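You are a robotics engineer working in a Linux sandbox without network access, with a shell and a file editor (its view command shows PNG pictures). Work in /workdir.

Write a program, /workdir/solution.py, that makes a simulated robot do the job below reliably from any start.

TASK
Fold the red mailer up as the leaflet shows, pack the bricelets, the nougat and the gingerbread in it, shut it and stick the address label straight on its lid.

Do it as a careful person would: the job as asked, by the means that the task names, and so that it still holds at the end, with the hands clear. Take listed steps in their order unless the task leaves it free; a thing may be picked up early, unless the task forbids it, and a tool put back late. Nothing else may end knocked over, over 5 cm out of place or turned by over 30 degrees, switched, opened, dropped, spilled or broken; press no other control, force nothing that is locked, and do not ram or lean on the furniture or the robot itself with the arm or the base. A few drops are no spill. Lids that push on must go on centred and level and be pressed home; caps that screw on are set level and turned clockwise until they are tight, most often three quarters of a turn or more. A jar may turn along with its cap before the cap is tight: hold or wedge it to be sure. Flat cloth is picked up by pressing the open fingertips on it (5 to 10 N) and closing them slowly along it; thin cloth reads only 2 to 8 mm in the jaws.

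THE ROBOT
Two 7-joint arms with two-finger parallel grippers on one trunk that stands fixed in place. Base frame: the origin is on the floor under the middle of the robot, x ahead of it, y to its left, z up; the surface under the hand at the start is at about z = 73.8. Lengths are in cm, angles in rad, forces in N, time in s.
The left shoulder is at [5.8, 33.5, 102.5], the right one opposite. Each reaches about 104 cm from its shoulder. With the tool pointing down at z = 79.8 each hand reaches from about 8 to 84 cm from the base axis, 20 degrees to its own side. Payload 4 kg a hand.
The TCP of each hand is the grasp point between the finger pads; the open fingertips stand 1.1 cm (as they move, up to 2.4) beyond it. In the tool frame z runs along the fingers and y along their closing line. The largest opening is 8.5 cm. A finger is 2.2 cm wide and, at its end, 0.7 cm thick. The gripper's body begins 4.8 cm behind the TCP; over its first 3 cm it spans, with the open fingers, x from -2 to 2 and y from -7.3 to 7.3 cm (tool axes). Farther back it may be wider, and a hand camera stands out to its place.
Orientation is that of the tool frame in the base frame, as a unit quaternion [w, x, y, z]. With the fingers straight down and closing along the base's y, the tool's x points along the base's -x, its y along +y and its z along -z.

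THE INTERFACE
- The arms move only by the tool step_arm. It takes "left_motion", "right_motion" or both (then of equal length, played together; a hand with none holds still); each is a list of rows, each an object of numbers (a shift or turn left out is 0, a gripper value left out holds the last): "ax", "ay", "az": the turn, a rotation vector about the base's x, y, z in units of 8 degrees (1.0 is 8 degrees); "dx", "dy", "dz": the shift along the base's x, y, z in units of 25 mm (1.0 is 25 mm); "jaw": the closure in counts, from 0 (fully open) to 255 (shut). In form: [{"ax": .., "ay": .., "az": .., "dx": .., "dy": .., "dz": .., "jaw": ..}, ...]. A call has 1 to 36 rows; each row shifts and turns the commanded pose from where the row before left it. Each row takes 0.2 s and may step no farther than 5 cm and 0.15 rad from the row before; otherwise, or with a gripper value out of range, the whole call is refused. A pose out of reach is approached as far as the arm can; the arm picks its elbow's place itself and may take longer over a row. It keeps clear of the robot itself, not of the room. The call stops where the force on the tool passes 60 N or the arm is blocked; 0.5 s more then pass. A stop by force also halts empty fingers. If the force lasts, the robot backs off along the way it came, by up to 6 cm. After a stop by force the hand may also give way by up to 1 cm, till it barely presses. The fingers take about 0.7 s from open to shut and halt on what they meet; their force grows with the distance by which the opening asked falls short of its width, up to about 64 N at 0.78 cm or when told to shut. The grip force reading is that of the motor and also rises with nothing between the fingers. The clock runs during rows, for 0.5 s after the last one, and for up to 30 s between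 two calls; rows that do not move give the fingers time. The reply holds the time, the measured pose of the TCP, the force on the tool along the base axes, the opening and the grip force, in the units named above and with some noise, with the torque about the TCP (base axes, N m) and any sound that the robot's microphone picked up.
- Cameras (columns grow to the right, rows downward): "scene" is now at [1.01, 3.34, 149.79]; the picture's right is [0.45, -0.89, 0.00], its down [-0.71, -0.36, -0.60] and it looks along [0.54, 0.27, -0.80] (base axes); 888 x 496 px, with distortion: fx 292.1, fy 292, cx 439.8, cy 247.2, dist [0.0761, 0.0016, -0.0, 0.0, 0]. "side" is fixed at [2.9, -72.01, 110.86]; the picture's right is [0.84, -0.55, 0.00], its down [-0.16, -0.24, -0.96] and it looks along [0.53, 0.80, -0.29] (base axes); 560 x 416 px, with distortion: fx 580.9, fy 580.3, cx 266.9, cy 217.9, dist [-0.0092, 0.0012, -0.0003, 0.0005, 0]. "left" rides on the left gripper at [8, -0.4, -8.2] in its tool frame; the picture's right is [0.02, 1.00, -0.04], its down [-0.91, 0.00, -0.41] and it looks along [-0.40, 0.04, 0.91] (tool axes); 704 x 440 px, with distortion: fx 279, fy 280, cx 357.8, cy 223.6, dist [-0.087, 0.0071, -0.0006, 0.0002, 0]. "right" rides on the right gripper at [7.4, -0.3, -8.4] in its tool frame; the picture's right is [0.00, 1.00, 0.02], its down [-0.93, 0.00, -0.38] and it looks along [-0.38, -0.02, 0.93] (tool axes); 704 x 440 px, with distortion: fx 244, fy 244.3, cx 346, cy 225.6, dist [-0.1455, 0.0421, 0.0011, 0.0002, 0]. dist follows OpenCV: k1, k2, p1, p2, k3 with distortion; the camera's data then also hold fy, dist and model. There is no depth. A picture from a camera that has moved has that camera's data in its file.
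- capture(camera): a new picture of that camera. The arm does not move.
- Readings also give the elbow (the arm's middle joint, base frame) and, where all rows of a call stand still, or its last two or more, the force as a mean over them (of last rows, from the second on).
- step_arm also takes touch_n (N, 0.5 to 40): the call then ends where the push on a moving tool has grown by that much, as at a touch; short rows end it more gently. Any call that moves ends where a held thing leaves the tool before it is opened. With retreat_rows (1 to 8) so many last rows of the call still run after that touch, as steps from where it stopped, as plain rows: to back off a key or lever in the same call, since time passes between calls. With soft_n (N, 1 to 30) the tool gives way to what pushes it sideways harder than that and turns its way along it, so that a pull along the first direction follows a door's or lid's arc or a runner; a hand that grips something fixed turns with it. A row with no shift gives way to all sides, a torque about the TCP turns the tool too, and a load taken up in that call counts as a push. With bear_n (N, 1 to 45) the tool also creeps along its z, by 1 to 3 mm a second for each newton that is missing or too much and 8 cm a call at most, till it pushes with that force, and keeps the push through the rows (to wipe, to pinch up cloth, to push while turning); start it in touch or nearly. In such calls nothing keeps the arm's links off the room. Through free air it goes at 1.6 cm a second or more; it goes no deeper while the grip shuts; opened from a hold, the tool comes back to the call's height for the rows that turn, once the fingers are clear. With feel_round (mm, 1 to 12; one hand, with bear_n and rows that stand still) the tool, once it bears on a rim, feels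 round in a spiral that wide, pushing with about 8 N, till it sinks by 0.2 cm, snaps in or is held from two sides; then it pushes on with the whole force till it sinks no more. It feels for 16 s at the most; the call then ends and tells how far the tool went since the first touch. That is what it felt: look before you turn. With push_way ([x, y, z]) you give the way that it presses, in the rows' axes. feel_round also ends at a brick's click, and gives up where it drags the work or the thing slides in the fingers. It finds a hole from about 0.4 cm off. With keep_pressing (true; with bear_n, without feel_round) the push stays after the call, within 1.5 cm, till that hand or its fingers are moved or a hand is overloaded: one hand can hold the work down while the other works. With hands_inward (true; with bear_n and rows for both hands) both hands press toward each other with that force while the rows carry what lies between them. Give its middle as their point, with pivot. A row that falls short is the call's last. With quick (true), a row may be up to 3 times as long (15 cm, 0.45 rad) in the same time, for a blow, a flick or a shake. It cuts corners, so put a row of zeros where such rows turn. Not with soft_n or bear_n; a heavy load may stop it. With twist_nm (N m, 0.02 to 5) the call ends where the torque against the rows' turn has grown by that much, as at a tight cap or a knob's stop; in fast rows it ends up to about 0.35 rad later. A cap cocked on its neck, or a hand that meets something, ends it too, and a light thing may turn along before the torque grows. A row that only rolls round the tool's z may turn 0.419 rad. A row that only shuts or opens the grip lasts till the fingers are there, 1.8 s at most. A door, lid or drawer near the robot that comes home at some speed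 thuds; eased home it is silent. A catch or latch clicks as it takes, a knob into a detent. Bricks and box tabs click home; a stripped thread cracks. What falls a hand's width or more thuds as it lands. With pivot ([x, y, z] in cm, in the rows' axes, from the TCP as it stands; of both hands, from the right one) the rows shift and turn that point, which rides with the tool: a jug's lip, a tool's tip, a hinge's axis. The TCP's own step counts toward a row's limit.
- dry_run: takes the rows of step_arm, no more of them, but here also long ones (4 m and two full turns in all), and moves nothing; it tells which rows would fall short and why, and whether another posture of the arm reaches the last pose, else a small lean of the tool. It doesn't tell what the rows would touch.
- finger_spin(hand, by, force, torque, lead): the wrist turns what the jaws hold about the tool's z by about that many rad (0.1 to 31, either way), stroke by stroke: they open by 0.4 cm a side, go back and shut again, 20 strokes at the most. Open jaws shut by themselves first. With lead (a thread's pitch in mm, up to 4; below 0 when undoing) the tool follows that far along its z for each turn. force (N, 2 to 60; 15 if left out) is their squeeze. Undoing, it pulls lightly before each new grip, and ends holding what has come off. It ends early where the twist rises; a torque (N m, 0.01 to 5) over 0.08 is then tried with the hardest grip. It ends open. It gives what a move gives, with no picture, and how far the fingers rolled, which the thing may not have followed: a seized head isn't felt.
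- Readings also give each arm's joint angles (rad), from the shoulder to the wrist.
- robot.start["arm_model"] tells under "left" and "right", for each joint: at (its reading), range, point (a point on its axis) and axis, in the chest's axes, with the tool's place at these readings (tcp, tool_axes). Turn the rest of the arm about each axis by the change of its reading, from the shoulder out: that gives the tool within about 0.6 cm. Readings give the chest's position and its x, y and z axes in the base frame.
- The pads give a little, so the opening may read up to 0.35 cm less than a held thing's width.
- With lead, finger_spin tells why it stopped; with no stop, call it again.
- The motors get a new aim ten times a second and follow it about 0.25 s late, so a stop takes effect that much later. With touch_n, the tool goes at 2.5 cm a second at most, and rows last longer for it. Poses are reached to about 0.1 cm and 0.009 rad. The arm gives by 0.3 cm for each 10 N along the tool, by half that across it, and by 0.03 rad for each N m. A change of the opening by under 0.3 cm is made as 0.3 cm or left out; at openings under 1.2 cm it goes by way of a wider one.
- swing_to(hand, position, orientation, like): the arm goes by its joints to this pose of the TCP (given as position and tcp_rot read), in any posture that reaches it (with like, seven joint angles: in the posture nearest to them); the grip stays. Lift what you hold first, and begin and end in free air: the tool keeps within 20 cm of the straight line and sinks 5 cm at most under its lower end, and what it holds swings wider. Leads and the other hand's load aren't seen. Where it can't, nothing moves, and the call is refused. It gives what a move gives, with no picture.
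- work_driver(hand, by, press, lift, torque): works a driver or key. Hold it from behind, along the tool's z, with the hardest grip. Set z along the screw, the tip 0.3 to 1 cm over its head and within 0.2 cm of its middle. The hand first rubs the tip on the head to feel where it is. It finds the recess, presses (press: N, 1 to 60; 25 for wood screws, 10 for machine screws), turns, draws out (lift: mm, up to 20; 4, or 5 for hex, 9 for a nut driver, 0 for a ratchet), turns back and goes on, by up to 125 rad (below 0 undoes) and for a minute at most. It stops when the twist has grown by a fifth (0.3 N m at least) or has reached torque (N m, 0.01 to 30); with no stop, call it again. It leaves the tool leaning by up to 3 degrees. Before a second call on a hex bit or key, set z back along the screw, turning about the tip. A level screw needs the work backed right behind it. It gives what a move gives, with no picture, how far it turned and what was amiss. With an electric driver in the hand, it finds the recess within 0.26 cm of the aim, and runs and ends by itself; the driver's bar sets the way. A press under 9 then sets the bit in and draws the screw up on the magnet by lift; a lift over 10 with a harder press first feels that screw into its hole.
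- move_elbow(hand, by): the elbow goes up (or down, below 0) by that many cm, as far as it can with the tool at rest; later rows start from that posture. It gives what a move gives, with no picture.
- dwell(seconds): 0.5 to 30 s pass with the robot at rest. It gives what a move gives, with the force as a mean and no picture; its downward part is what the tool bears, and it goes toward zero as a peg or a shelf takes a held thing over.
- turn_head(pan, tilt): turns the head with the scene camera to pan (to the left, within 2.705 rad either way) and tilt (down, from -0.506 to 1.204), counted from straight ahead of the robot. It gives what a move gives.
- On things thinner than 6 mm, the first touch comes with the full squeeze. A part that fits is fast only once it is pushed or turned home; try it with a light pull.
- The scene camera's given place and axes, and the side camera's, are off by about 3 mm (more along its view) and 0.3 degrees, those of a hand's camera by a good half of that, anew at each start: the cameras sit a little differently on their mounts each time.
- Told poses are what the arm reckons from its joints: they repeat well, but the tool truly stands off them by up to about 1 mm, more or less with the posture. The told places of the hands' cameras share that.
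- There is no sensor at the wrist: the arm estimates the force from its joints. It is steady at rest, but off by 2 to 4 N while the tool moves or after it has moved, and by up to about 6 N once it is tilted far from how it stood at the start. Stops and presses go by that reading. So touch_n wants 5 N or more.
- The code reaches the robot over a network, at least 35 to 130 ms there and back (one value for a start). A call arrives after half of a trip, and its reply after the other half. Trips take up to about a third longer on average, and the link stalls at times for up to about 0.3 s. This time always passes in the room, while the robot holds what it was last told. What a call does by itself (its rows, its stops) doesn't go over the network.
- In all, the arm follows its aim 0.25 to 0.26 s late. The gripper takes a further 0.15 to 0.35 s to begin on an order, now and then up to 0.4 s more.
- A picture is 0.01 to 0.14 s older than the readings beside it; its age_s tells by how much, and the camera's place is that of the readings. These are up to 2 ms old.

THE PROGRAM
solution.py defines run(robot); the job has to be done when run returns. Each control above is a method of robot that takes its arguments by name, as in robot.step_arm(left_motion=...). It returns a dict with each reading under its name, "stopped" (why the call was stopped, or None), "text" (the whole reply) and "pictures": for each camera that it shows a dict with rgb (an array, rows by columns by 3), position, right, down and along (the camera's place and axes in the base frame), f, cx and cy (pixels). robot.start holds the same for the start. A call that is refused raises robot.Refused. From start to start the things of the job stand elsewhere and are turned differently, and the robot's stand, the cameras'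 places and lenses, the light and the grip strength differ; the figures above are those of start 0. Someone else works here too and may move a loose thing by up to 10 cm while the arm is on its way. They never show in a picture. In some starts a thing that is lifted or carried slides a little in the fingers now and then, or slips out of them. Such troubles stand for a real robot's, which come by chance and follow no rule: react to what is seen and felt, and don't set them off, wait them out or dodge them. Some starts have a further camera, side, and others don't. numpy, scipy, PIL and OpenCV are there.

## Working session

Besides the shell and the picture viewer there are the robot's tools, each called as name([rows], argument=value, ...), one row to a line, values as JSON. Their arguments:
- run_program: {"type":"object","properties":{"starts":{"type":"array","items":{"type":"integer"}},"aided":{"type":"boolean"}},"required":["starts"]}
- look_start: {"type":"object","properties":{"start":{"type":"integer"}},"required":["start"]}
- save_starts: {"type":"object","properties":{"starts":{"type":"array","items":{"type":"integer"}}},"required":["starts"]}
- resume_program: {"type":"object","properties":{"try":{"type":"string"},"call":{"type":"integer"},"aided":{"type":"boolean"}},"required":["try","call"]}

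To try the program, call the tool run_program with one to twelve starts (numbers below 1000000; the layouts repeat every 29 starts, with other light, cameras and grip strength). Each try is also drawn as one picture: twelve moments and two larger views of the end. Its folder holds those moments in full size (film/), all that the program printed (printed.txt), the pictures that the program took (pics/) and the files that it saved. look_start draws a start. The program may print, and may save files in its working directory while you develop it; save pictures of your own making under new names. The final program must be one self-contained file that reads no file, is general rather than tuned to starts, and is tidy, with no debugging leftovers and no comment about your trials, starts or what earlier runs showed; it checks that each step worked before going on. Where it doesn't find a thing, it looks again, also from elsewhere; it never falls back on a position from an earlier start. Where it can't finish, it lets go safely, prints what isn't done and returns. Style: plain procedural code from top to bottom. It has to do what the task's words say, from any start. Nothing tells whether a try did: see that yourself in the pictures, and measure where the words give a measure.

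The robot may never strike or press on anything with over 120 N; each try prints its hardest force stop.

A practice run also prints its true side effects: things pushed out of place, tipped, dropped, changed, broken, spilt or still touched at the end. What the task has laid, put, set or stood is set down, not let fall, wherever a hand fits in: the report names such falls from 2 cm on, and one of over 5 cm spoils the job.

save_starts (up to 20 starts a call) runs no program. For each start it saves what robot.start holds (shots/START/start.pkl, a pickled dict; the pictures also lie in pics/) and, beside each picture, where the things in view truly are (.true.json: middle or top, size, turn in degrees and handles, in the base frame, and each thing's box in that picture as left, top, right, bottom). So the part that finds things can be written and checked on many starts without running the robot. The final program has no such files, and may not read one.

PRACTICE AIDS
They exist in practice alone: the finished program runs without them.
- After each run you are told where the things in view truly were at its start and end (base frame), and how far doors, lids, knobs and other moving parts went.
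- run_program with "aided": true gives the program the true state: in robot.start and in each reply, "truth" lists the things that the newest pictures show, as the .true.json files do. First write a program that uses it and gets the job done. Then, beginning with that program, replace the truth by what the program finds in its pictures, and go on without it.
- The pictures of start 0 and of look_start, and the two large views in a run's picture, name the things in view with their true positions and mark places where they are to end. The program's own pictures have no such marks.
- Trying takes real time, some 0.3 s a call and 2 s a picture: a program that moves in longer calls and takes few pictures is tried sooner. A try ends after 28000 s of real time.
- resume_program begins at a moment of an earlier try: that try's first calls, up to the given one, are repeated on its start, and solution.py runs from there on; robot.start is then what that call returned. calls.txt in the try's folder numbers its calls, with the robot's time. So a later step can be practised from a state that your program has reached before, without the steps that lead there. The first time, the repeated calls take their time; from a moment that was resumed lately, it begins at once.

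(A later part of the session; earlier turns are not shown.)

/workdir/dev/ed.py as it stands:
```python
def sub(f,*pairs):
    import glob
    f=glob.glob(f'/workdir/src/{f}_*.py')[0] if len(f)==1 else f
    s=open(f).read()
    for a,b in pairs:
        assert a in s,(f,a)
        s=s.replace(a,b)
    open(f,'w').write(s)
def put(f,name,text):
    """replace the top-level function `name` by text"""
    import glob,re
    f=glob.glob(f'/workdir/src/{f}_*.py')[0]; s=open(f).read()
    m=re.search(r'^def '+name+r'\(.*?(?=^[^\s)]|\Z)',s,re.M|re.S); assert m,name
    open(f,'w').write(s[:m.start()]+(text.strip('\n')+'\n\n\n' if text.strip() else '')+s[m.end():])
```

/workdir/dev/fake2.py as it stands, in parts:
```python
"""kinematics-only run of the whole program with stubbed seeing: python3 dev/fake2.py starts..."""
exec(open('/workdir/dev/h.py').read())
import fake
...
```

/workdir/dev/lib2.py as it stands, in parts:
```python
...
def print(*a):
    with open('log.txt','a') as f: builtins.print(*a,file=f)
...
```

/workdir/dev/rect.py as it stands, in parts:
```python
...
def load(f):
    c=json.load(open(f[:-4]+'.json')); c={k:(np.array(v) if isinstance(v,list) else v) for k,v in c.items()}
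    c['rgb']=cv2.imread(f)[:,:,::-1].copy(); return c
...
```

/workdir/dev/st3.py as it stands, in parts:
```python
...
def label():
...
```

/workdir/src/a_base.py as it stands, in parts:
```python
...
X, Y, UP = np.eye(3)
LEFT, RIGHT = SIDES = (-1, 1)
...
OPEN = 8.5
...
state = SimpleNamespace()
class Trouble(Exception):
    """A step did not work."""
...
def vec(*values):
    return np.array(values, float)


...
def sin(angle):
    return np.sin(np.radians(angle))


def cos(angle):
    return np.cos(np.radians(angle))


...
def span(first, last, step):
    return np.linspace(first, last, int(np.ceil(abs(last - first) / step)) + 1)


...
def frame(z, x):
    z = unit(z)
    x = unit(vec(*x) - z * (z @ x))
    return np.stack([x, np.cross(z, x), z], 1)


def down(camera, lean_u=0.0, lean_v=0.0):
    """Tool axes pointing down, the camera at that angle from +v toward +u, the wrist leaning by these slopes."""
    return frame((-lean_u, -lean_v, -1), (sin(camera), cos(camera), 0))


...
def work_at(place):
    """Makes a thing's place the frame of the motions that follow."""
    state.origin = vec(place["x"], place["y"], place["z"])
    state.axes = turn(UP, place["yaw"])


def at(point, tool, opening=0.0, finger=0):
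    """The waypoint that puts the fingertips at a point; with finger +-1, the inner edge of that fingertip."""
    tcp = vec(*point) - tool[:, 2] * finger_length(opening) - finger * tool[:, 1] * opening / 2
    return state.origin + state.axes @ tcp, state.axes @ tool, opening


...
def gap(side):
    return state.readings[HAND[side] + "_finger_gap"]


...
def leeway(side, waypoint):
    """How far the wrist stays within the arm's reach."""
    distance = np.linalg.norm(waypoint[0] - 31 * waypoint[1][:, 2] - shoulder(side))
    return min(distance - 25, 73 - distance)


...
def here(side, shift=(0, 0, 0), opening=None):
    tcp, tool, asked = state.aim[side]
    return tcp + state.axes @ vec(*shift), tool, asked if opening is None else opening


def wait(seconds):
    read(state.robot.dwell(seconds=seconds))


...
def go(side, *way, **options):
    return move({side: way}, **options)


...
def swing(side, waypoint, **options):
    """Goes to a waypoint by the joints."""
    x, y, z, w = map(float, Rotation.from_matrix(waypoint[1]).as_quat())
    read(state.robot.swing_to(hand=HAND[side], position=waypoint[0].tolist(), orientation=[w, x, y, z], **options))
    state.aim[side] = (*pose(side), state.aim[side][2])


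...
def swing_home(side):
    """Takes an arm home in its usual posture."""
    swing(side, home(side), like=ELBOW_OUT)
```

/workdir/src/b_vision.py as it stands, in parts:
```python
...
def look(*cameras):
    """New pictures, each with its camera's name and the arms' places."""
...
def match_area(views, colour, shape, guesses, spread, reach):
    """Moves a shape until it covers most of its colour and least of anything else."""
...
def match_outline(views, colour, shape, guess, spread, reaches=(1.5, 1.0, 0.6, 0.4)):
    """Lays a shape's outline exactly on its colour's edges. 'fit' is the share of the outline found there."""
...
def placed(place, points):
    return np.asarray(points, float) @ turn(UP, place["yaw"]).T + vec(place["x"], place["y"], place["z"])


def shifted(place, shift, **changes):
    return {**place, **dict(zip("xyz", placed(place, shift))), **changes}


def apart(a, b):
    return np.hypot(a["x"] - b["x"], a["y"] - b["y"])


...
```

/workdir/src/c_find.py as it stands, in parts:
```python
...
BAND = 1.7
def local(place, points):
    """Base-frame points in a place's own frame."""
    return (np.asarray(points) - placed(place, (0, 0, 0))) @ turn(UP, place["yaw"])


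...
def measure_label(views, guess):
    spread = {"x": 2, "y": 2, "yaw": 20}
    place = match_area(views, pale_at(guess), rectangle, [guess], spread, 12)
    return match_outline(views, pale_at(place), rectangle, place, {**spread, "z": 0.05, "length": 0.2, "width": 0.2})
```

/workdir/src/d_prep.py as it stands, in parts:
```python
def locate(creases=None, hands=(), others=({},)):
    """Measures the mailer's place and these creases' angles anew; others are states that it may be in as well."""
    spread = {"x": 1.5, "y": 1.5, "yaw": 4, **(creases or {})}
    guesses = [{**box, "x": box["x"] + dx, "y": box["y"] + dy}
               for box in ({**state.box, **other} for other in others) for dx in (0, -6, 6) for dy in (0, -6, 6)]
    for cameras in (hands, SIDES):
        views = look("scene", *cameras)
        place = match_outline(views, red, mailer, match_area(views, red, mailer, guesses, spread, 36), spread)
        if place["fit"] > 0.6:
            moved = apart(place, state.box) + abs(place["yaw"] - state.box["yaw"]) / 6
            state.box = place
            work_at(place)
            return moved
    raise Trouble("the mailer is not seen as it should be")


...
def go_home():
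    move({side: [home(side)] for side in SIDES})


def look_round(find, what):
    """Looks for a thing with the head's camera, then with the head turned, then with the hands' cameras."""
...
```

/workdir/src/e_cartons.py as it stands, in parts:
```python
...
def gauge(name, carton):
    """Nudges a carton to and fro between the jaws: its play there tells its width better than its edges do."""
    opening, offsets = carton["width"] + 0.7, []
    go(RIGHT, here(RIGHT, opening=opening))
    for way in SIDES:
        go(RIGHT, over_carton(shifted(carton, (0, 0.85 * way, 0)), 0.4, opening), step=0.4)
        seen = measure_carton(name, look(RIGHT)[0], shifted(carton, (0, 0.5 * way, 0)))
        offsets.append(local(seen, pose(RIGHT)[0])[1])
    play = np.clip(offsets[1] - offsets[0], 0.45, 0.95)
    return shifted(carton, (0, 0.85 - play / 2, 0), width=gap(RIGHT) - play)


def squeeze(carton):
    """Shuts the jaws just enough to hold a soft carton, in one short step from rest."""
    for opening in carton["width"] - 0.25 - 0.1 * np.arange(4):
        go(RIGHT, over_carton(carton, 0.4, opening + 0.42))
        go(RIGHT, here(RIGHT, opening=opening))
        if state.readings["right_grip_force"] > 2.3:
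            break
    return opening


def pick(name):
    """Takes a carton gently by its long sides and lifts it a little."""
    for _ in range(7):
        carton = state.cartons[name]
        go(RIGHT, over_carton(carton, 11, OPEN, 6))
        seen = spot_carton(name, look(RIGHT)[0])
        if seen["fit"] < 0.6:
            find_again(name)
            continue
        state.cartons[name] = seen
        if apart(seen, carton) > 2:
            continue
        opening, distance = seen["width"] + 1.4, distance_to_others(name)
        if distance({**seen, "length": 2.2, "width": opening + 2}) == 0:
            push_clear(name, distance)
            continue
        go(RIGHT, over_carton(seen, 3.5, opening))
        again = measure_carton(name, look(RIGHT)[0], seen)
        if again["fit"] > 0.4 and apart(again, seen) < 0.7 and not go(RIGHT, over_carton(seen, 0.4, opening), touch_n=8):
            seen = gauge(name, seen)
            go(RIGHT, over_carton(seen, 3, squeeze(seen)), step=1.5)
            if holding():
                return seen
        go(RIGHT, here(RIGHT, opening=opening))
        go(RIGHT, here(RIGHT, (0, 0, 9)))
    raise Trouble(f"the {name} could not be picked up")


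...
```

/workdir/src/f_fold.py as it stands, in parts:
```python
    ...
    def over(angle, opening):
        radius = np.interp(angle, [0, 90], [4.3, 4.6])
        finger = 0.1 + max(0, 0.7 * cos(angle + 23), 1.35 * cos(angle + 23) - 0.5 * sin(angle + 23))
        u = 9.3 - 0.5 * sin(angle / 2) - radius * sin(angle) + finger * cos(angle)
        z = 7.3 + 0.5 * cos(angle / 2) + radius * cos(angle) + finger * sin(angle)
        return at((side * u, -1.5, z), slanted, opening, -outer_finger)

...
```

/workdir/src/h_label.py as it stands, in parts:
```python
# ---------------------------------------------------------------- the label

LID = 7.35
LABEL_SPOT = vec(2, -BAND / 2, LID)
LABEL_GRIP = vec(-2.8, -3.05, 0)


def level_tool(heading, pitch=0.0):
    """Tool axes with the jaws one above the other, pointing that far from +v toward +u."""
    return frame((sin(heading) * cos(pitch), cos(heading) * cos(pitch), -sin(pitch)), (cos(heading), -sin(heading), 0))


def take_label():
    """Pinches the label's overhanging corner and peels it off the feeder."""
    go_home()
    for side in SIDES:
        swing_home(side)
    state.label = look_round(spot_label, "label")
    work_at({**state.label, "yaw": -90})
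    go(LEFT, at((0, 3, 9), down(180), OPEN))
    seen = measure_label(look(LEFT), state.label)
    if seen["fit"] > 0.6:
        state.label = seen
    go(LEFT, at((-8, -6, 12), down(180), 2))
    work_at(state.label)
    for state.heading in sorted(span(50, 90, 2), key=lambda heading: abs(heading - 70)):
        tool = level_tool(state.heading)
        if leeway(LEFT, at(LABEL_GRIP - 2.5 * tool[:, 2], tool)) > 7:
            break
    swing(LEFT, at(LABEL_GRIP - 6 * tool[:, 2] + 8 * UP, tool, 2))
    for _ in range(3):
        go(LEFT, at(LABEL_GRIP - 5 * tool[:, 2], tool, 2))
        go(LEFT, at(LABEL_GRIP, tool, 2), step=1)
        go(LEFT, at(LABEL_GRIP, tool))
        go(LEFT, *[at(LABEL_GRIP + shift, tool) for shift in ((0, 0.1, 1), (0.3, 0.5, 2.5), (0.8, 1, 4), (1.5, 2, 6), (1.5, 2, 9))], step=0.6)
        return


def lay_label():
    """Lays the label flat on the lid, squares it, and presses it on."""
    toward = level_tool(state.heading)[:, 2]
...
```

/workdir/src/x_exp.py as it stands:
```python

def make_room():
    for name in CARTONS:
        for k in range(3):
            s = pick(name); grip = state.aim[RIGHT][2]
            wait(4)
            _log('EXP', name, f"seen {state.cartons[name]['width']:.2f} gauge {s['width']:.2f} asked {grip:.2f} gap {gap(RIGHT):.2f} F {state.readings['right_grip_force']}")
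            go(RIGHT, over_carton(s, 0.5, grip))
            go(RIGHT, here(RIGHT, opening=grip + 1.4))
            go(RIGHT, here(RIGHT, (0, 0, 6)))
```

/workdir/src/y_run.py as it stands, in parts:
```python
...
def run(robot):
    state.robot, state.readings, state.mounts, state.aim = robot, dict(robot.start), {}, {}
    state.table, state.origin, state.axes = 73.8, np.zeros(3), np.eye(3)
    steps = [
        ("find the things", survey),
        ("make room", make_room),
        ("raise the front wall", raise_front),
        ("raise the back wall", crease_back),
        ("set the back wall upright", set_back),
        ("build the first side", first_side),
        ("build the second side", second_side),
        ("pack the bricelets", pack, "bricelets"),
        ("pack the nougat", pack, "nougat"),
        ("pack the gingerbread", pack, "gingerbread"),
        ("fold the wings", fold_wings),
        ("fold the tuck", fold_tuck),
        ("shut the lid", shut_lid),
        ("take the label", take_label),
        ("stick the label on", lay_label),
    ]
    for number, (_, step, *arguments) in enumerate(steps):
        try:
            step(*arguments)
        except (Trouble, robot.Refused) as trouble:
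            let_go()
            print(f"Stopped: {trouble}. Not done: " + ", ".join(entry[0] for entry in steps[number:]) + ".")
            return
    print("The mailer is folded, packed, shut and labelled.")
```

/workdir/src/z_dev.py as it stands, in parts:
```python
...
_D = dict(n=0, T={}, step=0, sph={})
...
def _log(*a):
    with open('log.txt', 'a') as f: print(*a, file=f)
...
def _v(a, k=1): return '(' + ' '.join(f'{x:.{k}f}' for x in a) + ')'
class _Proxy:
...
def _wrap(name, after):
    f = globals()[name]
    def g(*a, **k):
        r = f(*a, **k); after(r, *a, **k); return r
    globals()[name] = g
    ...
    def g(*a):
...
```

```bash
cd /workdir && sed -n '/^def make_room/,/^def let_go/p' runs/044_start0/solution.py | tail -42 | head -36; python3 - <<'E'
import re
for s in (1,30,0):
    L=[l.strip() for l in open(f'/workdir/runs/044_start{s}/log.txt') if l.startswith(('EXP','!'))]
    print('==',s,len(L))
    for i,l in enumerate(L):
        if l.startswith('EXP'):
            p=l.split(); a,g0,g,F,t=map(float,p[3:8])
            if L[i-1].startswith('!') or F-70*(g-a)>7 or (g-a>0.35 and abs(g-g0)>.06): print(' ',' / '.join(x[4:] if x[0]=='E' else x[:5]+x[-40:-25] for x in L[i-2:i+2]))
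E
```

```text
    go(RIGHT, here(RIGHT, (0, 0, 3)), at((0, 3, 22), press, OPEN))
    misplaced()


def make_room():
    work_at(state.box)
    for name in CARTONS:
        for _ in range(4):
            go(RIGHT, over_carton(state.cartons[name], 11, OPEN, 6))
            seen = state.cartons[name] = spot_carton(name, look(RIGHT)[0])
            W = seen["width"]
            go(RIGHT, over_carton(seen, 3, W + 1.6))
            again = measure_carton(name, look(RIGHT)[0], seen)
            if again["fit"] > 0.4 and np.hypot(again["x"] - seen["x"], again["y"] - seen["y"]) < 0.7:
                break
        go(RIGHT, over_carton(seen, 0.4, W + 1.6))
        go(RIGHT, here(RIGHT, opening=W + 0.6))
        T = W - 0.08
        for k in range(100):
            style = "ABMS"[k % 4]
            if style == "A":
                go(RIGHT, here(RIGHT, opening=T + 1.2)); t = state.readings['t']; g0 = gap(RIGHT)
                go(RIGHT, here(RIGHT, opening=T))
            elif style == "B":
                go(RIGHT, here(RIGHT, opening=T + 0.36)); t = state.readings['t']; g0 = gap(RIGHT)
                go(RIGHT, here(RIGHT, opening=T))
            elif style == "M":
                go(RIGHT, here(RIGHT, (0, 0, 0.1), opening=T + 0.62)); t = state.readings['t']; g0 = gap(RIGHT)
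                go(RIGHT, over_carton(seen, 0.45, T), over_carton(seen, 0.4, T))
            else:
                go(RIGHT, here(RIGHT, opening=T + 0.7))
                go(RIGHT, here(RIGHT, opening=T + 0.27)); t = state.readings['t']; g0 = gap(RIGHT)
                go(RIGHT, here(RIGHT, opening=T + 0.1))
            F = state.readings['right_grip_force']
            _log('EXP', name, style, f"{T:.2f} {g0:.2f} {gap(RIGHT):.2f} {F:.1f} {state.readings['t'] - t:.1f}", 'CRACK' if 'crack' in state.readings['text'] else '')
            T -= 0.12 if F < 0.3 else 0.035 if F < 3 else -0.02 if 7 < F < 15 else 0
== 1 306
  
  !STOP; the commanded / !TEXT / bricelets S 4.91 5.20 4.96 0.1 1.8 CRACK / bricelets A 4.79 5.96 4.76 0.1 1.3
  bricelets M 4.43 5.12 4.64 9.6 1.5 / !STOP; the commanded / bricelets S 4.45 4.76 4.60 0.1 2.3 / bricelets A 4.33 5.60 4.40 0.0 1.3
  !STOP; the commanded / !TEXT / nougat S 3.50 3.76 3.64 0.1 2.3 CRACK / nougat A 3.38 4.64 3.35 0.1 1.2
  nougat B 2.92 3.35 3.08 5.0 1.1 / nougat M 2.92 3.56 3.12 5.0 1.2 / nougat S 2.92 3.20 2.52 18.5 1.4 / nougat A 2.92 4.16 2.96 0.1 1.2
  nougat B 2.31 2.81 2.52 9.1 1.0 / nougat M 2.33 3.00 2.56 9.2 1.3 / nougat S 2.35 2.64 2.48 31.8 1.7 / nougat A 2.35 3.52 2.48 4.6 1.2
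== 30 301
  
  !STOPd by as much as / bricelets A 5.05 6.29 5.17 26.1 1.1 / bricelets B 5.05 5.40 5.17 26.8 1.3 / bricelets M 5.05 5.73 5.19 9.8 1.5
  nougat A 3.41 4.61 3.72 20.2 1.2 / nougat B 3.41 3.72 3.72 21.1 0.8 / nougat M 3.41 4.07 3.77 21.5 1.4 / nougat S 3.41 3.77 3.77 17.6 1.1
  nougat A 3.41 4.61 3.72 20.8 1.2 / nougat B 3.41 3.72 3.72 20.6 0.7 / nougat M 3.41 4.07 3.77 21.1 1.4 / nougat S 3.41 3.77 3.77 18.3 1.2
  nougat M 3.41 4.07 3.77 21.1 1.4 / nougat S 3.41 3.77 3.77 18.3 1.2 / nougat A 3.41 4.61 3.77 21.0 1.2 / nougat B 3.41 3.77 3.77 20.5 0.7
  nougat A 3.41 4.61 3.77 21.0 1.2 / nougat B 3.41 3.77 3.77 20.5 0.7 / nougat M 3.41 4.07 3.77 21.0 1.4 / nougat S 3.41 3.77 3.77 17.3 1.2
  nougat M 3.41 4.07 3.77 21.0 1.4 / nougat S 3.41 3.77 3.77 17.3 1.2 / nougat A 3.41 4.61 3.77 20.9 1.2 / nougat B 3.41 3.77 3.77 20.8 0.7
  nougat A 3.41 4.61 3.72 20.0 1.2 / nougat B 3.41 3.72 3.72 20.7 0.7 / nougat M 3.41 4.07 3.77 21.3 1.2 / nougat S 3.41 3.77 3.77 17.0 1.0
  nougat M 3.41 4.07 3.77 21.3 1.2 / nougat S 3.41 3.77 3.77 17.0 1.0 / nougat A 3.41 4.61 3.77 20.8 1.1 / nougat B 3.41 3.77 3.77 21.4 0.8
  nougat A 3.41 4.61 3.77 20.8 1.1 / nougat B 3.41 3.77 3.77 21.4 0.8 / nougat M 3.41 4.07 3.77 21.9 1.2 / nougat S 3.41 3.77 3.77 18.0 1.0
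  nougat A 3.41 4.61 3.72 20.2 1.1 / nougat B 3.41 3.77 3.77 20.8 0.8 / nougat M 3.41 4.07 3.77 21.7 1.6 / nougat S 3.41 3.77 3.77 17.6 1.0
  nougat A 3.41 4.61 3.72 20.4 1.3 / nougat B 3.41 3.72 3.72 21.0 0.8 / nougat M 3.41 4.07 3.77 21.8 1.8 / nougat S 3.41 3.77 3.77 17.5 1.0
  nougat M 3.41 4.07 3.77 21.8 1.8 / nougat S 3.41 3.77 3.77 17.5 1.0 / nougat A 3.41 4.61 3.77 20.5 1.2 / nougat B 3.41 3.77 3.77 20.5 0.7
  nougat A 3.41 4.61 3.72 21.2 1.2 / nougat B 3.41 3.72 3.72 21.1 0.7 / nougat M 3.41 4.07 3.77 21.4 1.4 / nougat S 3.41 3.79 3.77 16.6 1.2
  nougat M 3.41 4.07 3.77 21.4 1.4 / nougat S 3.41 3.79 3.77 16.6 1.2 / nougat A 3.41 4.61 3.77 21.2 1.0 / nougat B 3.41 3.77 3.77 21.0 0.7
  nougat A 3.41 4.61 3.77 21.2 1.0 / nougat B 3.41 3.77 3.77 21.0 0.7 / nougat M 3.41 4.07 3.77 21.5 1.6 / nougat S 3.41 3.77 3.77 17.0 1.0
  gingerbread M 4.93 5.52 5.19 14.2 1.3 / gingerbread S 4.95 5.24 5.24 0.1 0.7 / gingerbread A 4.83 6.03 5.19 20.1 1.2 / gingerbread B 4.83 5.19 5.19 19.9 0.8
  gingerbread A 4.83 6.03 5.19 20.1 1.2 / gingerbread B 4.83 5.19 5.19 19.9 0.8 / gingerbread M 4.83 5.52 5.19 21.4 1.3 / gingerbread S 4.83 5.19 5.19 17.4 1.2
  gingerbread M 4.83 5.52 5.19 21.4 1.3 / gingerbread S 4.83 5.19 5.19 17.4 1.2 / gingerbread A 4.83 6.01 5.19 21.2 1.2 / gingerbread B 4.83 5.19 5.19 20.8 0.7
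  gingerbread A 4.83 6.01 5.19 21.2 1.2 / gingerbread B 4.83 5.19 5.19 20.8 0.7 / gingerbread M 4.83 5.52 5.19 21.3 1.0 / gingerbread S 4.83 5.19 5.19 17.1 1.2
  gingerbread M 4.83 5.52 5.19 21.3 1.0 / gingerbread S 4.83 5.19 5.19 17.1 1.2 / gingerbread A 4.83 6.01 5.19 20.6 1.2 / gingerbread B 4.83 5.19 5.19 21.2 0.7
  gingerbread A 4.83 6.01 5.19 20.6 1.2 / gingerbread B 4.83 5.19 5.19 21.2 0.7 / gingerbread M 4.83 5.52 5.19 21.4 1.4 / gingerbread S 4.83 5.19 5.19 17.1 1.2
  gingerbread M 4.83 5.52 5.19 21.4 1.4 / gingerbread S 4.83 5.19 5.19 17.1 1.2 / gingerbread A 4.83 6.01 5.19 21.0 1.2 / gingerbread B 4.83 5.19 5.19 20.5 0.7
  gingerbread A 4.83 6.01 5.19 21.0 1.2 / gingerbread B 4.83 5.19 5.19 20.5 0.7 / gingerbread M 4.83 5.47 5.19 21.5 1.4 / gingerbread S 4.83 5.19 5.19 17.7 1.2
  gingerbread M 4.83 5.47 5.19 21.5 1.4 / gingerbread S 4.83 5.19 5.19 17.7 1.2 / gingerbread A 4.83 6.01 5.19 21.1 1.0 / gingerbread B 4.83 5.19 5.19 21.3 0.7
  gingerbread A 4.83 6.01 5.19 21.1 1.0 / gingerbread B 4.83 5.19 5.19 21.3 0.7 / gingerbread M 4.83 5.47 5.19 21.1 1.4 / gingerbread S 4.83 5.19 5.19 16.9 1.0
  gingerbread M 4.83 5.47 5.19 21.1 1.4 / gingerbread S 4.83 5.19 5.19 16.9 1.0 / gingerbread A 4.83 6.01 5.19 20.8 1.1 / gingerbread B 4.83 5.19 5.19 21.1 0.8
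  gingerbread A 4.83 6.01 5.19 20.8 1.1 / gingerbread B 4.83 5.19 5.19 21.1 0.8 / gingerbread M 4.83 5.52 5.19 22.0 1.2 / gingerbread S 4.83 5.19 5.19 17.7 1.0
  gingerbread M 4.83 5.52 5.19 22.0 1.2 / gingerbread S 4.83 5.19 5.19 17.7 1.0 / gingerbread A 4.83 6.01 5.19 20.9 1.1 / gingerbread B 4.83 5.19 5.19 20.9 0.8
  gingerbread A 4.83 6.01 5.19 20.9 1.1 / gingerbread B 4.83 5.19 5.19 20.9 0.8 / gingerbread M 4.83 5.52 5.19 22.2 1.2 / gingerbread S 4.83 5.19 5.19 17.4 1.2
  gingerbread M 4.83 5.52 5.19 22.2 1.2 / gingerbread S 4.83 5.19 5.19 17.4 1.2 / gingerbread A 4.83 6.01 5.19 20.6 1.1 / gingerbread B 4.83 5.19 5.19 21.0 0.8
  gingerbread A 4.83 6.01 5.19 20.6 1.1 / gingerbread B 4.83 5.19 5.19 21.0 0.8 / gingerbread M 4.83 5.52 5.19 21.8 1.2 / gingerbread S 4.83 5.19 5.19 17.1 1.2
  gingerbread M 4.83 5.52 5.19 21.8 1.2 / gingerbread S 4.83 5.19 5.19 17.1 1.2 / gingerbread A 4.83 6.01 5.19 20.7 1.3 / gingerbread B 4.83 5.19 5.19 20.8 0.8
  gingerbread A 4.83 6.01 5.19 20.7 1.3 / gingerbread B 4.83 5.19 5.19 20.8 0.8 / gingerbread M 4.83 5.52 5.19 21.5 1.2 / gingerbread S 4.83 5.19 5.19 17.2 1.6
  gingerbread M 4.83 5.52 5.19 21.5 1.2 / gingerbread S 4.83 5.19 5.19 17.2 1.6 / gingerbread A 4.83 6.01 5.19 20.8 1.1 / gingerbread B 4.83 5.19 5.19 20.3 0.8
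  gingerbread A 4.83 6.01 5.19 20.8 1.1 / gingerbread B 4.83 5.19 5.19 20.3 0.8 / gingerbread M 4.83 5.52 5.19 21.6 1.2 / gingerbread S 4.83 5.19 5.19 17.8 1.0
  gingerbread M 4.83 5.52 5.19 21.6 1.2 / gingerbread S 4.83 5.19 5.19 17.8 1.0 / gingerbread A 4.83 6.01 5.19 20.8 1.1 / gingerbread B 4.83 5.19 5.19 20.8 0.8
  gingerbread A 4.83 6.01 5.19 20.8 1.1 / gingerbread B 4.83 5.19 5.19 20.8 0.8 / gingerbread M 4.83 5.52 5.19 22.4 1.4 / gingerbread S 4.83 5.19 5.19 17.3 1.0
  gingerbread M 4.83 5.52 5.19 22.4 1.4 / gingerbread S 4.83 5.19 5.19 17.3 1.0 / gingerbread A 4.83 6.01 5.19 20.7 1.3 / gingerbread B 4.83 5.19 5.19 21.1 0.8
  gingerbread A 4.83 6.01 5.19 20.7 1.3 / gingerbread B 4.83 5.19 5.19 21.1 0.8 / gingerbread M 4.83 5.52 5.19 21.2 1.2 / gingerbread S 4.83 5.19 5.19 17.1 1.0
  gingerbread M 4.83 5.52 5.19 21.2 1.2 / gingerbread S 4.83 5.19 5.19 17.1 1.0 / gingerbread A 4.83 6.01 5.19 20.3 1.1 / gingerbread B 4.83 5.19 5.19 20.7 0.8
  gingerbread A 4.83 6.01 5.19 20.3 1.1 / gingerbread B 4.83 5.19 5.19 20.7 0.8 / gingerbread M 4.83 5.52 5.19 22.0 1.4 / gingerbread S 4.83 5.19 5.19 17.5 1.2
  gingerbread M 4.83 5.52 5.19 22.0 1.4 / gingerbread S 4.83 5.19 5.19 17.5 1.2 / gingerbread A 4.83 6.01 5.19 20.7 1.1 / gingerbread B 4.83 5.19 5.19 20.9 0.8
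  gingerbread A 4.83 6.01 5.19 20.7 1.1 / gingerbread B 4.83 5.19 5.19 20.9 0.8 / gingerbread M 4.83 5.52 5.19 21.3 1.2 / gingerbread S 4.83 5.19 5.19 17.6 1.0
  gingerbread M 4.83 5.52 5.19 21.3 1.2 / gingerbread S 4.83 5.19 5.19 17.6 1.0 / gingerbread A 4.83 6.01 5.19 20.8 1.1 / gingerbread B 4.83 5.19 5.19 20.8 0.8
  gingerbread A 4.83 6.01 5.19 20.8 1.1 / gingerbread B 4.83 5.19 5.19 20.8 0.8 / gingerbread M 4.83 5.52 5.19 21.5 1.4 / gingerbread S 4.83 5.19 5.19 17.5 1.1
  gingerbread M 4.83 5.52 5.19 21.5 1.4 / gingerbread S 4.83 5.19 5.19 17.5 1.1 / gingerbread A 4.83 6.01 5.19 21.0 1.1 / gingerbread B 4.83 5.19 5.19 20.9 0.8
  gingerbread A 4.83 6.01 5.19 21.0 1.1 / gingerbread B 4.83 5.19 5.19 20.9 0.8 / gingerbread M 4.83 5.52 5.19 21.2 1.4 / gingerbread S 4.83 5.19 5.19 17.3 0.9
  gingerbread M 4.83 5.52 5.19 21.2 1.4 / gingerbread S 4.83 5.19 5.19 17.3 0.9 / gingerbread A 4.83 6.01 5.19 20.9 1.2 / gingerbread B 4.83 5.19 5.19 20.9 0.8
  gingerbread A 4.83 6.01 5.19 20.9 1.2 / gingerbread B 4.83 5.19 5.19 20.9 0.8 / gingerbread M 4.83 5.52 5.19 22.1 1.5 / gingerbread S 4.83 5.19 5.19 17.3 1.1
  gingerbread M 4.83 5.52 5.19 22.1 1.5 / gingerbread S 4.83 5.19 5.19 17.3 1.1 / gingerbread A 4.83 6.01 5.19 20.6 1.2 / gingerbread B 4.83 5.19 5.19 20.4 0.8
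  gingerbread A 4.83 6.01 5.19 20.6 1.2 / gingerbread B 4.83 5.19 5.19 20.4 0.8 / gingerbread M 4.83 5.52 5.19 21.7 1.3 / gingerbread S 4.83 5.19 5.19 17.9 1.1
  gingerbread M 4.83 5.52 5.19 21.7 1.3 / gingerbread S 4.83 5.19 5.19 17.9 1.1 / gingerbread A 4.83 6.01 5.19 20.6 1.2 / gingerbread B 4.83 5.19 5.19 20.5 0.8
  gingerbread A 4.83 6.01 5.19 20.6 1.2 / gingerbread B 4.83 5.19 5.19 20.5 0.8 / gingerbread M 4.83 5.52 5.19 21.8 1.3 / gingerbread S 4.83 5.19 5.19 17.3 1.1
== 0 309
  
  bricelets A 5.06 6.28 5.11 1.6 1.2 / bricelets B 5.02 5.40 5.11 3.5 1.3 / bricelets M 5.02 5.69 4.97 5.4 1.6 / bricelets S 5.02 5.33 5.33 0.1 0.9
  bricelets A 4.90 6.12 4.97 2.4 1.2 / bricelets B 4.87 5.24 4.97 3.9 1.3 / bricelets M 4.87 5.53 4.84 5.4 1.6 / bricelets S 4.87 5.11 5.11 0.1 0.8
  bricelets S 4.87 5.11 5.11 0.1 0.8 / !TEXT / bricelets A 4.75 5.99 4.72 5.5 1.5 CRACK / bricelets B 4.75 5.11 4.84 1.3 1.3
  bricelets B 4.59 4.97 4.68 5.8 1.3 / !STOP; the commanded / bricelets M 4.59 5.24 4.55 0.0 1.8 / bricelets S 4.47 4.75 4.48 0.1 1.4
  bricelets M 3.70 4.28 3.83 6.7 1.5 / !STOP; the commanded / bricelets S 3.70 4.00 3.76 0.1 1.6 / bricelets A 3.58 4.75 3.56 0.1 1.2
  bricelets M 3.07 3.76 3.11 3.3 1.4 / bricelets S 3.07 3.31 3.31 0.1 0.8 / bricelets A 2.95 4.19 3.04 23.4 1.3 / bricelets B 2.95 3.37 2.95 0.0 1.4
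  bricelets S 2.79 3.08 2.88 3.9 1.4 / bricelets A 2.79 4.03 2.88 5.6 1.2 / bricelets B 2.79 3.11 2.75 28.7 1.4 / bricelets M 2.79 3.40 2.81 0.0 1.5
  nougat A 3.53 4.72 3.64 5.2 1.2 / nougat B 3.53 3.92 3.60 4.6 1.3 / nougat M 3.53 4.19 3.47 6.1 1.6 / nougat S 3.53 3.83 3.56 1.5 1.3
  nougat S 3.53 3.83 3.56 1.5 1.3 / nougat A 3.50 4.75 3.53 2.3 1.2 / nougat B 3.46 3.80 3.40 5.3 1.3 / nougat M 3.46 4.09 3.47 1.5 1.2
  nougat B 3.31 3.67 3.40 6.0 1.4 / !TEXT / nougat M 3.31 3.96 3.31 6.3 1.3 CRACK / nougat S 3.31 3.56 3.56 0.0 0.8
  nougat M 3.09 3.67 3.20 6.7 1.4 / !STOP; the commanded / nougat S 3.09 3.37 4.19 0.1 1.4 / nougat A 2.97 4.19 2.81 29.0 1.2
  !STOP; the commanded / nougat S 3.09 3.37 4.19 0.1 1.4 / nougat A 2.97 4.19 2.81 29.0 1.2 / nougat B 2.97 3.31 3.01 0.1 1.3
  gingerbread M 4.69 5.33 4.88 6.8 1.4 / !TEXT / gingerbread S 4.69 4.97 5.63 0.0 1.5 CRACK / gingerbread A 4.57 5.80 4.61 0.1 1.3
  gingerbread S 4.02 4.32 4.12 4.0 1.3 / !STOP; the commanded / gingerbread A 4.02 5.27 4.03 0.0 2.2 / gingerbread B 3.90 4.36 3.92 0.1 1.2
  gingerbread M 3.07 3.73 3.24 6.5 1.5 / !STOP; the commanded / gingerbread S 3.07 3.31 3.17 0.0 2.0 / gingerbread A 2.95 4.16 2.95 0.0 1.2
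```

```bash
cd /workdir && ls runs/043_start0/pics | grep png | tail -6; ls runs/043_start10/pics | grep png | tail -5; W=250 dev/lg 043 10 5 'lowfit|=box' | tail -3; python3 - <<'E'
import cv2,glob,numpy as np
a=sorted(glob.glob('/workdir/runs/043_start0/pics/*.png'))[-5:]
b=sorted(glob.glob('/workdir/runs/043_start10/pics/*.png'))[-3:]
ims=[cv2.imread(f) for f in a[:1]+a[2:]+b[:2]]
ims=[cv2.resize(m[120:400,220:668] if m.shape[1]>800 else m,(560,350)) for m in ims]
cv2.imwrite('/tmp/a.png',np.vstack([np.hstack(ims[:3]),np.hstack(ims[3:6])]))
E
```

```text
367_left.png
374_scene.png
378_scene.png
379_right.png
393_scene.png
394_right.png
146_scene.png
147_right.png
148_scene.png
149_left.png
150_right.png
=box x=53.93 y=0.37 yaw=-89.9 back=85.9 lid=2.3 tuck=-3.5 fit=0.85 | (0.1 -0.0 0.1) 0 bw=86 fw=90 rbe=-5
!lowfit x=54.38 y=0.43 z=74.38 yaw=-90.9 front=90.0 back=85.9 lid=2.3 tuck=-3.5 front ear-1=82.0 back ear-1=85.0 outer-1=89.9 fit=0.55
!lowfit x=53.98 y=0.32 z=74.38 yaw=-89.8 front=90.0 back=85.9 lid=2.3 tuck=-3.5 front ear-1=82.0 back ear-1=85.0 outer-1=89.7 fit=0.60
```

View /tmp/a.png

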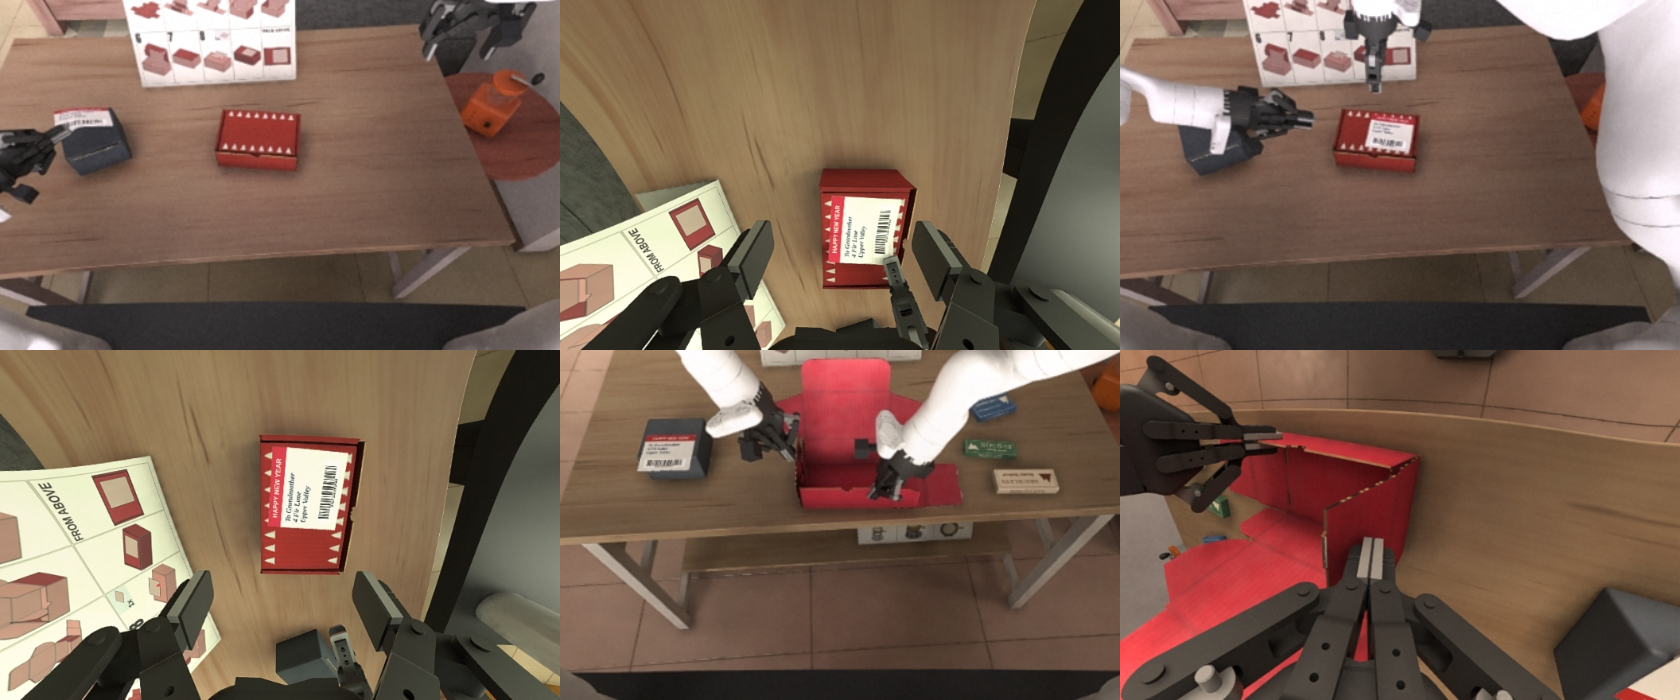

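```bash
cd /workdir && for s in 0 1; do W=400 dev/lg 043 $s 12 'fw=' | grep -o 'fw=[0-9]*' | uniq -c | tr '\n' ' '; echo; done; W=200 dev/lg 043 0 14 | sed -E 's/ (lbe|lfe|rbe|rfe|low|row|lwt|rwt|liw|riw)=[-0-9]+//g'; python3 -c "
import json
for t in json.load(open('/workdir/shots/0/pics/000_scene.true.json'))[:40]:
    if 'label' in t['name'] or 'inside' in t['name']: print(t)
"
```

```text
     23 fw=84 
     35 fw=84 
STEP 14 lay_label () call 338 t 666.0  
=box x=52.10 y=4.02 yaw=-94.9 fit=1.00 | (0.0 0.0 0.1) 0 llw=96
#340 lay_label:1321 L(-0.0 -3.4 16.3) g0.13/54.7 F(-3 1 0) R(12.5 2.9 20.4) g8.48/0.0 F(2 1 2) | (0.0 0.0 0.1) 0 bw=91 fw=84 llw=96 lid=91 tf=89
#341 lay_label:1321 L(1.1 -3.2 16.2) g0.16/56.3 F(-4 2 -1) R(12.0 3.0 20.0) g8.48/0.0 F(-1 0 1) | (0.0 0.0 0.1) 0 fw=84 llw=96 lid=91 rlw=97 tf=89
#342 lay_label:1322 L(-0.6 -3.8 9.1) g0.00/53.9 F(-1 1 2) | (-0.2 -0.1 0.1) 0 bw=91 fw=84 llw=96 lid=91 tf=89
=label x=50.78 y=1.29 z=81.29 yaw=-98.9 length=9.9 width=7.55 fit=0.78 | err (-0.2 0.3 -0.9) -0.9 [10.0, 9.1, 0.0] t2
#345 lay_label:1324 R(3.5 0.5 10.0) g3.47/0.0 F(1 0 3) | (-0.2 -0.1 0.1) 0 fw=84 llw=96 lid=91 rlw=97 tf=89
#346 lay_label:1325 R(3.5 0.6 7.3) g3.47/0.3 F(2 -1 6) | (-0.2 -0.0 0.1) 0 bw=91 fw=84 lid=90 rlw=97 tf=89
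#347 lay_label:1326 L(-0.6 -3.8 9.0) g0.00/54.3 F(-3 2 0) R(3.4 0.6 7.3) g3.47/0.1 F(1 -1 5) | (-0.3 -0.0 0.1) -1 bw=91 fw=84 lid=90 rlw=97 tf=89
#348 lay_label:1327 L(-0.5 -3.8 9.6) g1.48/0.1 F(0 3 0) | (-0.4 -0.2 0.1) -1 bw=91 fw=84 lid=90 rlw=97 tf=89
#349 lay_label:1328 L(-4.3 -5.2 9.6) g1.48/0.1 F(-1 3 2) | (-0.4 -0.2 0.1) -1 bw=91 llw=96 lid=91 rlw=97
#350 lay_label:1329 L(-13.1 -4.1 14.6) g1.48/0.1 F(-2 1 1) | (-0.4 -0.2 0.1) -1 bw=91 fw=84 lid=91 rlw=97 tf=88
#351 lay_label:1331 R(1.0 0.0 9.4) g5.47/0.0 F(2 1 1) | (-0.4 -0.2 0.1) -1 bw=91 fw=84 lid=91 rlw=97 tf=88
#352 lay_label:1332 R(1.0 0.1 7.3) g5.47/1.1 F(1 -1 6) | (-0.4 -0.2 0.1) -1 bw=91 fw=84 lid=91 rlw=97 tf=88
#353 lay_label:1331 R(-1.7 0.0 9.5) g5.47/0.0 F(1 -1 0) | (-0.4 -0.2 0.1) -1 bw=91 fw=84 llw=96 lid=91 tf=88
#354 lay_label:1332 R(-1.9 0.1 7.2) g5.53/1.4 F(3 1 7) | (-0.4 -0.2 0.1) -1 bw=91 fw=84 llw=96 lid=91 tf=88
#355 lay_label:1331 R(5.9 -0.1 9.3) g5.47/0.0 F(0 0 0) | (-0.4 -0.2 0.1) -1 bw=91 lid=91 rlw=97 tf=88
#356 lay_label:1332 R(6.1 0.1 7.2) g5.53/0.9 F(2 -1 6) | (-0.4 -0.2 0.1) -1 bw=91 fw=84 lid=91 rlw=97 tf=88
#357 lay_label:1333 R(0.0 3.0 22.1) g8.51/0.0 F(1 1 0) | (-0.4 -0.2 0.1) -1 fw=84 llw=96 lid=91 tf=88
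=label x=50.66 y=1.62 z=81.28 yaw=-99.1 length=9.9 width=7.45 fit=0.91 | err (-0.2 -0.0 0.3) -0.1 [10.0, 9.1, 0.0] t2Traceback (most recent call last):
  File "<string>", line 3, in <module>
    for t in json.load(open('/workdir/shots/0/pics/000_scene.true.json'))[:40]:
             ~~~~~~~~~~~~~~~~~~~~~~~~~~~~~~~~~~~~~~~~~~~~~~~~~~~~~~~~~~~~^^^^^
KeyError: slice(None, 40, None)
```

```bash
cd /workdir && cat > /tmp/e.py <<'E'
import sys; sys.path.insert(0,'/workdir/dev')
from ed import *
sub('e',('''def squeeze(carton):''','''def squeeze(carton, depth):'''),('carton["width"] - 0.25 - 0.1 * np.arange(4)','carton["width"] - depth - 0.08 * np.arange(6)'),('> 2.3:','> 1.4:'),
('''    return shifted(carton, (0, 0.85 - play / 2, 0), width=gap(RIGHT) - play)''','''    state.widths[name] = max(gap(RIGHT) - play, state.widths.get(name, 0))
    return shifted(carton, (0, 0.85 - play / 2, 0), width=state.widths[name])'''),
('''    for _ in range(7):
''','''    depth = 0.22
    for _ in range(7):
'''),('squeeze(seen))','squeeze(seen, depth))'),('''                return seen
''','''                return seen
            depth += 0.02
'''),('> 0.6\n','> 0.5\n'))
sub('y',('state.mounts, state.aim = robot, dict(robot.start), {}, {}','state.mounts, state.aim, state.widths = robot, dict(robot.start), {}, {}, {}'))
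sub('d',('''    for cameras in (hands, SIDES):
        views = look("scene", *cameras)
        place = match_outline(views, red, mailer, match_area(views, red, mailer, guesses, spread, 36), spread)
        if place["fit"] > 0.6:''','''    for cameras, least in ((hands, 0.6), (SIDES, 0.4)):
        views = look("scene", *cameras)
        place = match_outline(views, red, mailer, match_area(views, red, mailer, guesses, spread, 36), spread)
        if place["fit"] > least:'''))
open('/workdir/src/h_label.py','w').write('''# ---------------------------------------------------------------- the label

LABEL_SPOT = vec(2, -BAND / 2, 7.35)
LABEL_GRIP = vec(-2.8, -3.05, 0)


def level_tool(heading, pitch=0.0):
    """Tool axes with the jaws one above the other, pointing that far from +v toward +u."""
    return frame((sin(heading) * cos(pitch), cos(heading) * cos(pitch), -sin(pitch)), (cos(heading), -sin(heading), 0))


def peel_label():
    """Pinches the label's overhanging corner and peels it off the feeder."""
    swing_home(LEFT)
    state.label = look_round(spot_label, "label")
    work_at({**state.label, "yaw": -90})
    go(LEFT, at((0, 3, 9), down(180), OPEN))
    seen = measure_label(look(LEFT), state.label)
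    if seen["fit"] > 0.6:
        state.label = seen
    go(LEFT, at((-8, -6, 12), down(180), 2))
    work_at(state.label)
    for state.heading in sorted(span(50, 90, 2), key=lambda heading: abs(heading - 70)):
        tool = level_tool(state.heading)
        if leeway(LEFT, at(LABEL_GRIP - 2.5 * tool[:, 2], tool)) > 7:
            break
    swing(LEFT, at(LABEL_GRIP - 6 * tool[:, 2] + 8 * UP, tool, 2))
    go(LEFT, at(LABEL_GRIP - 5 * tool[:, 2], tool, 2))
    go(LEFT, at(LABEL_GRIP, tool, 2), step=1)
    go(LEFT, at(LABEL_GRIP, tool))
    shifts = (0, 0.1, 1), (0.3, 0.5, 2.5), (0.8, 1, 4), (1.5, 2, 6), (1.5, 2, 9)
    go(LEFT, *[at(LABEL_GRIP + shift, tool) for shift in shifts], step=0.6)


def laying(ahead, height, pitch):
    """The left hand with the label over its place."""
    return at(LABEL_GRIP + ahead * level_tool(state.heading)[:, 2] + height * UP, level_tool(state.heading, pitch))


def label_spot(height=0.0):
    return shifted(state.box, LABEL_SPOT + height * UP, length=state.label["length"], width=state.label["width"])


def take_label():
    """Brings the label over the lid and squares it there by sight."""
    go_home()
    swing_home(RIGHT)
    locate()
    go(RIGHT, at((12, 3, 20), down(90), OPEN))
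    for _ in range(3):
        peel_label()
        aim, goal = label_spot(), label_spot(4)
        work_at(aim)
        go(LEFT, laying(0, 9, 0))
        for _ in range(3):
            go(LEFT, laying(0, 4.5, -8), step=1)
            wait(1)
            seen = measure_label(look("scene", RIGHT), goal)
            if seen["fit"] < 0.4:
                break
            aim.update({key: aim[key] + goal[key] - seen[key] for key in ("x", "y", "yaw")})
            work_at(aim)
            if abs(goal["yaw"] - seen["yaw"]) < 3 and apart(goal, seen) < 1:
                return
        go(LEFT, laying(-6, 10, 0))
    raise Trouble("the label could not be brought over the lid")


def lay_label():
    """Lays the label down from its far end, pins it with the other hand, and presses it on all over."""
    tool = down(90)
    go(LEFT, laying(2, 5, 11), laying(1, 3.3, 20), laying(0.3, 1.7, 29), step=0.4)
    measure_label(look("scene", RIGHT), label_spot(0.2))
    go(RIGHT, at((6, 3, 7), tool, 3.5), at((1.5, 1.3, 2.7), tool, 3.5))
    go(RIGHT, at((1.5, 1.3, -0.4), tool, 3.5), step=0.4)
    wait(1)
    go(LEFT, here(LEFT, (0, 0, 0.6), 1.5))
    go(LEFT, here(LEFT, -4 * level_tool(state.heading)[:, 2]), step=0.2)
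    go(LEFT, here(LEFT, (-9, 1, 5)))
    for opening in (4.4, 7.2, 1.5):
        for u in (0, -2, -4, 2, 4):
            above, on = [at((u, BAND / 2, z), tool, opening) for z in (1.6, -0.4)]
            go(RIGHT, here(RIGHT, (0, 0, 2)), above, on, on, step=1)
    go(RIGHT, here(RIGHT, (0, 0, 3)), at((-2, 4, 15), tool, OPEN))
    locate()
    seen = measure_label(look("scene", RIGHT), label_spot())
    for side in SIDES:
        swing_home(side)
    if seen["fit"] < 0.5 or abs(seen["yaw"] - state.box["yaw"]) > 8:
        raise Trouble("the label does not lie straight on the lid")


''')
open('/workdir/src/x_exp.py','w').write('''
def locate(*a, **k): work_at(state.box)
def make_room():
    state.box = shifted(state.box, (0, 5, -7.15), yaw=-92)
    def rep(r, *a, **k):
        t = _D['T']['address label']; g = label_spot()
        _log('EXP', _v(local(g, placed(r, (0, 0, 0)))), f"{r['yaw'] - g['yaw']:.1f} fit {r['fit']:.2f} {r['length']:.1f} {r['width']:.1f} true", _v(local(g, t['centre']) - (0, BAND / 2, 0)), t['yaw'] - g['yaw'], t['tilt'], getattr(state, 'heading', 0))
    _wrap('measure_label', rep)
    take_label(); lay_label()


''')
E
python3 /tmp/e.py && dev/mk 1
```

```text
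(no output)
```

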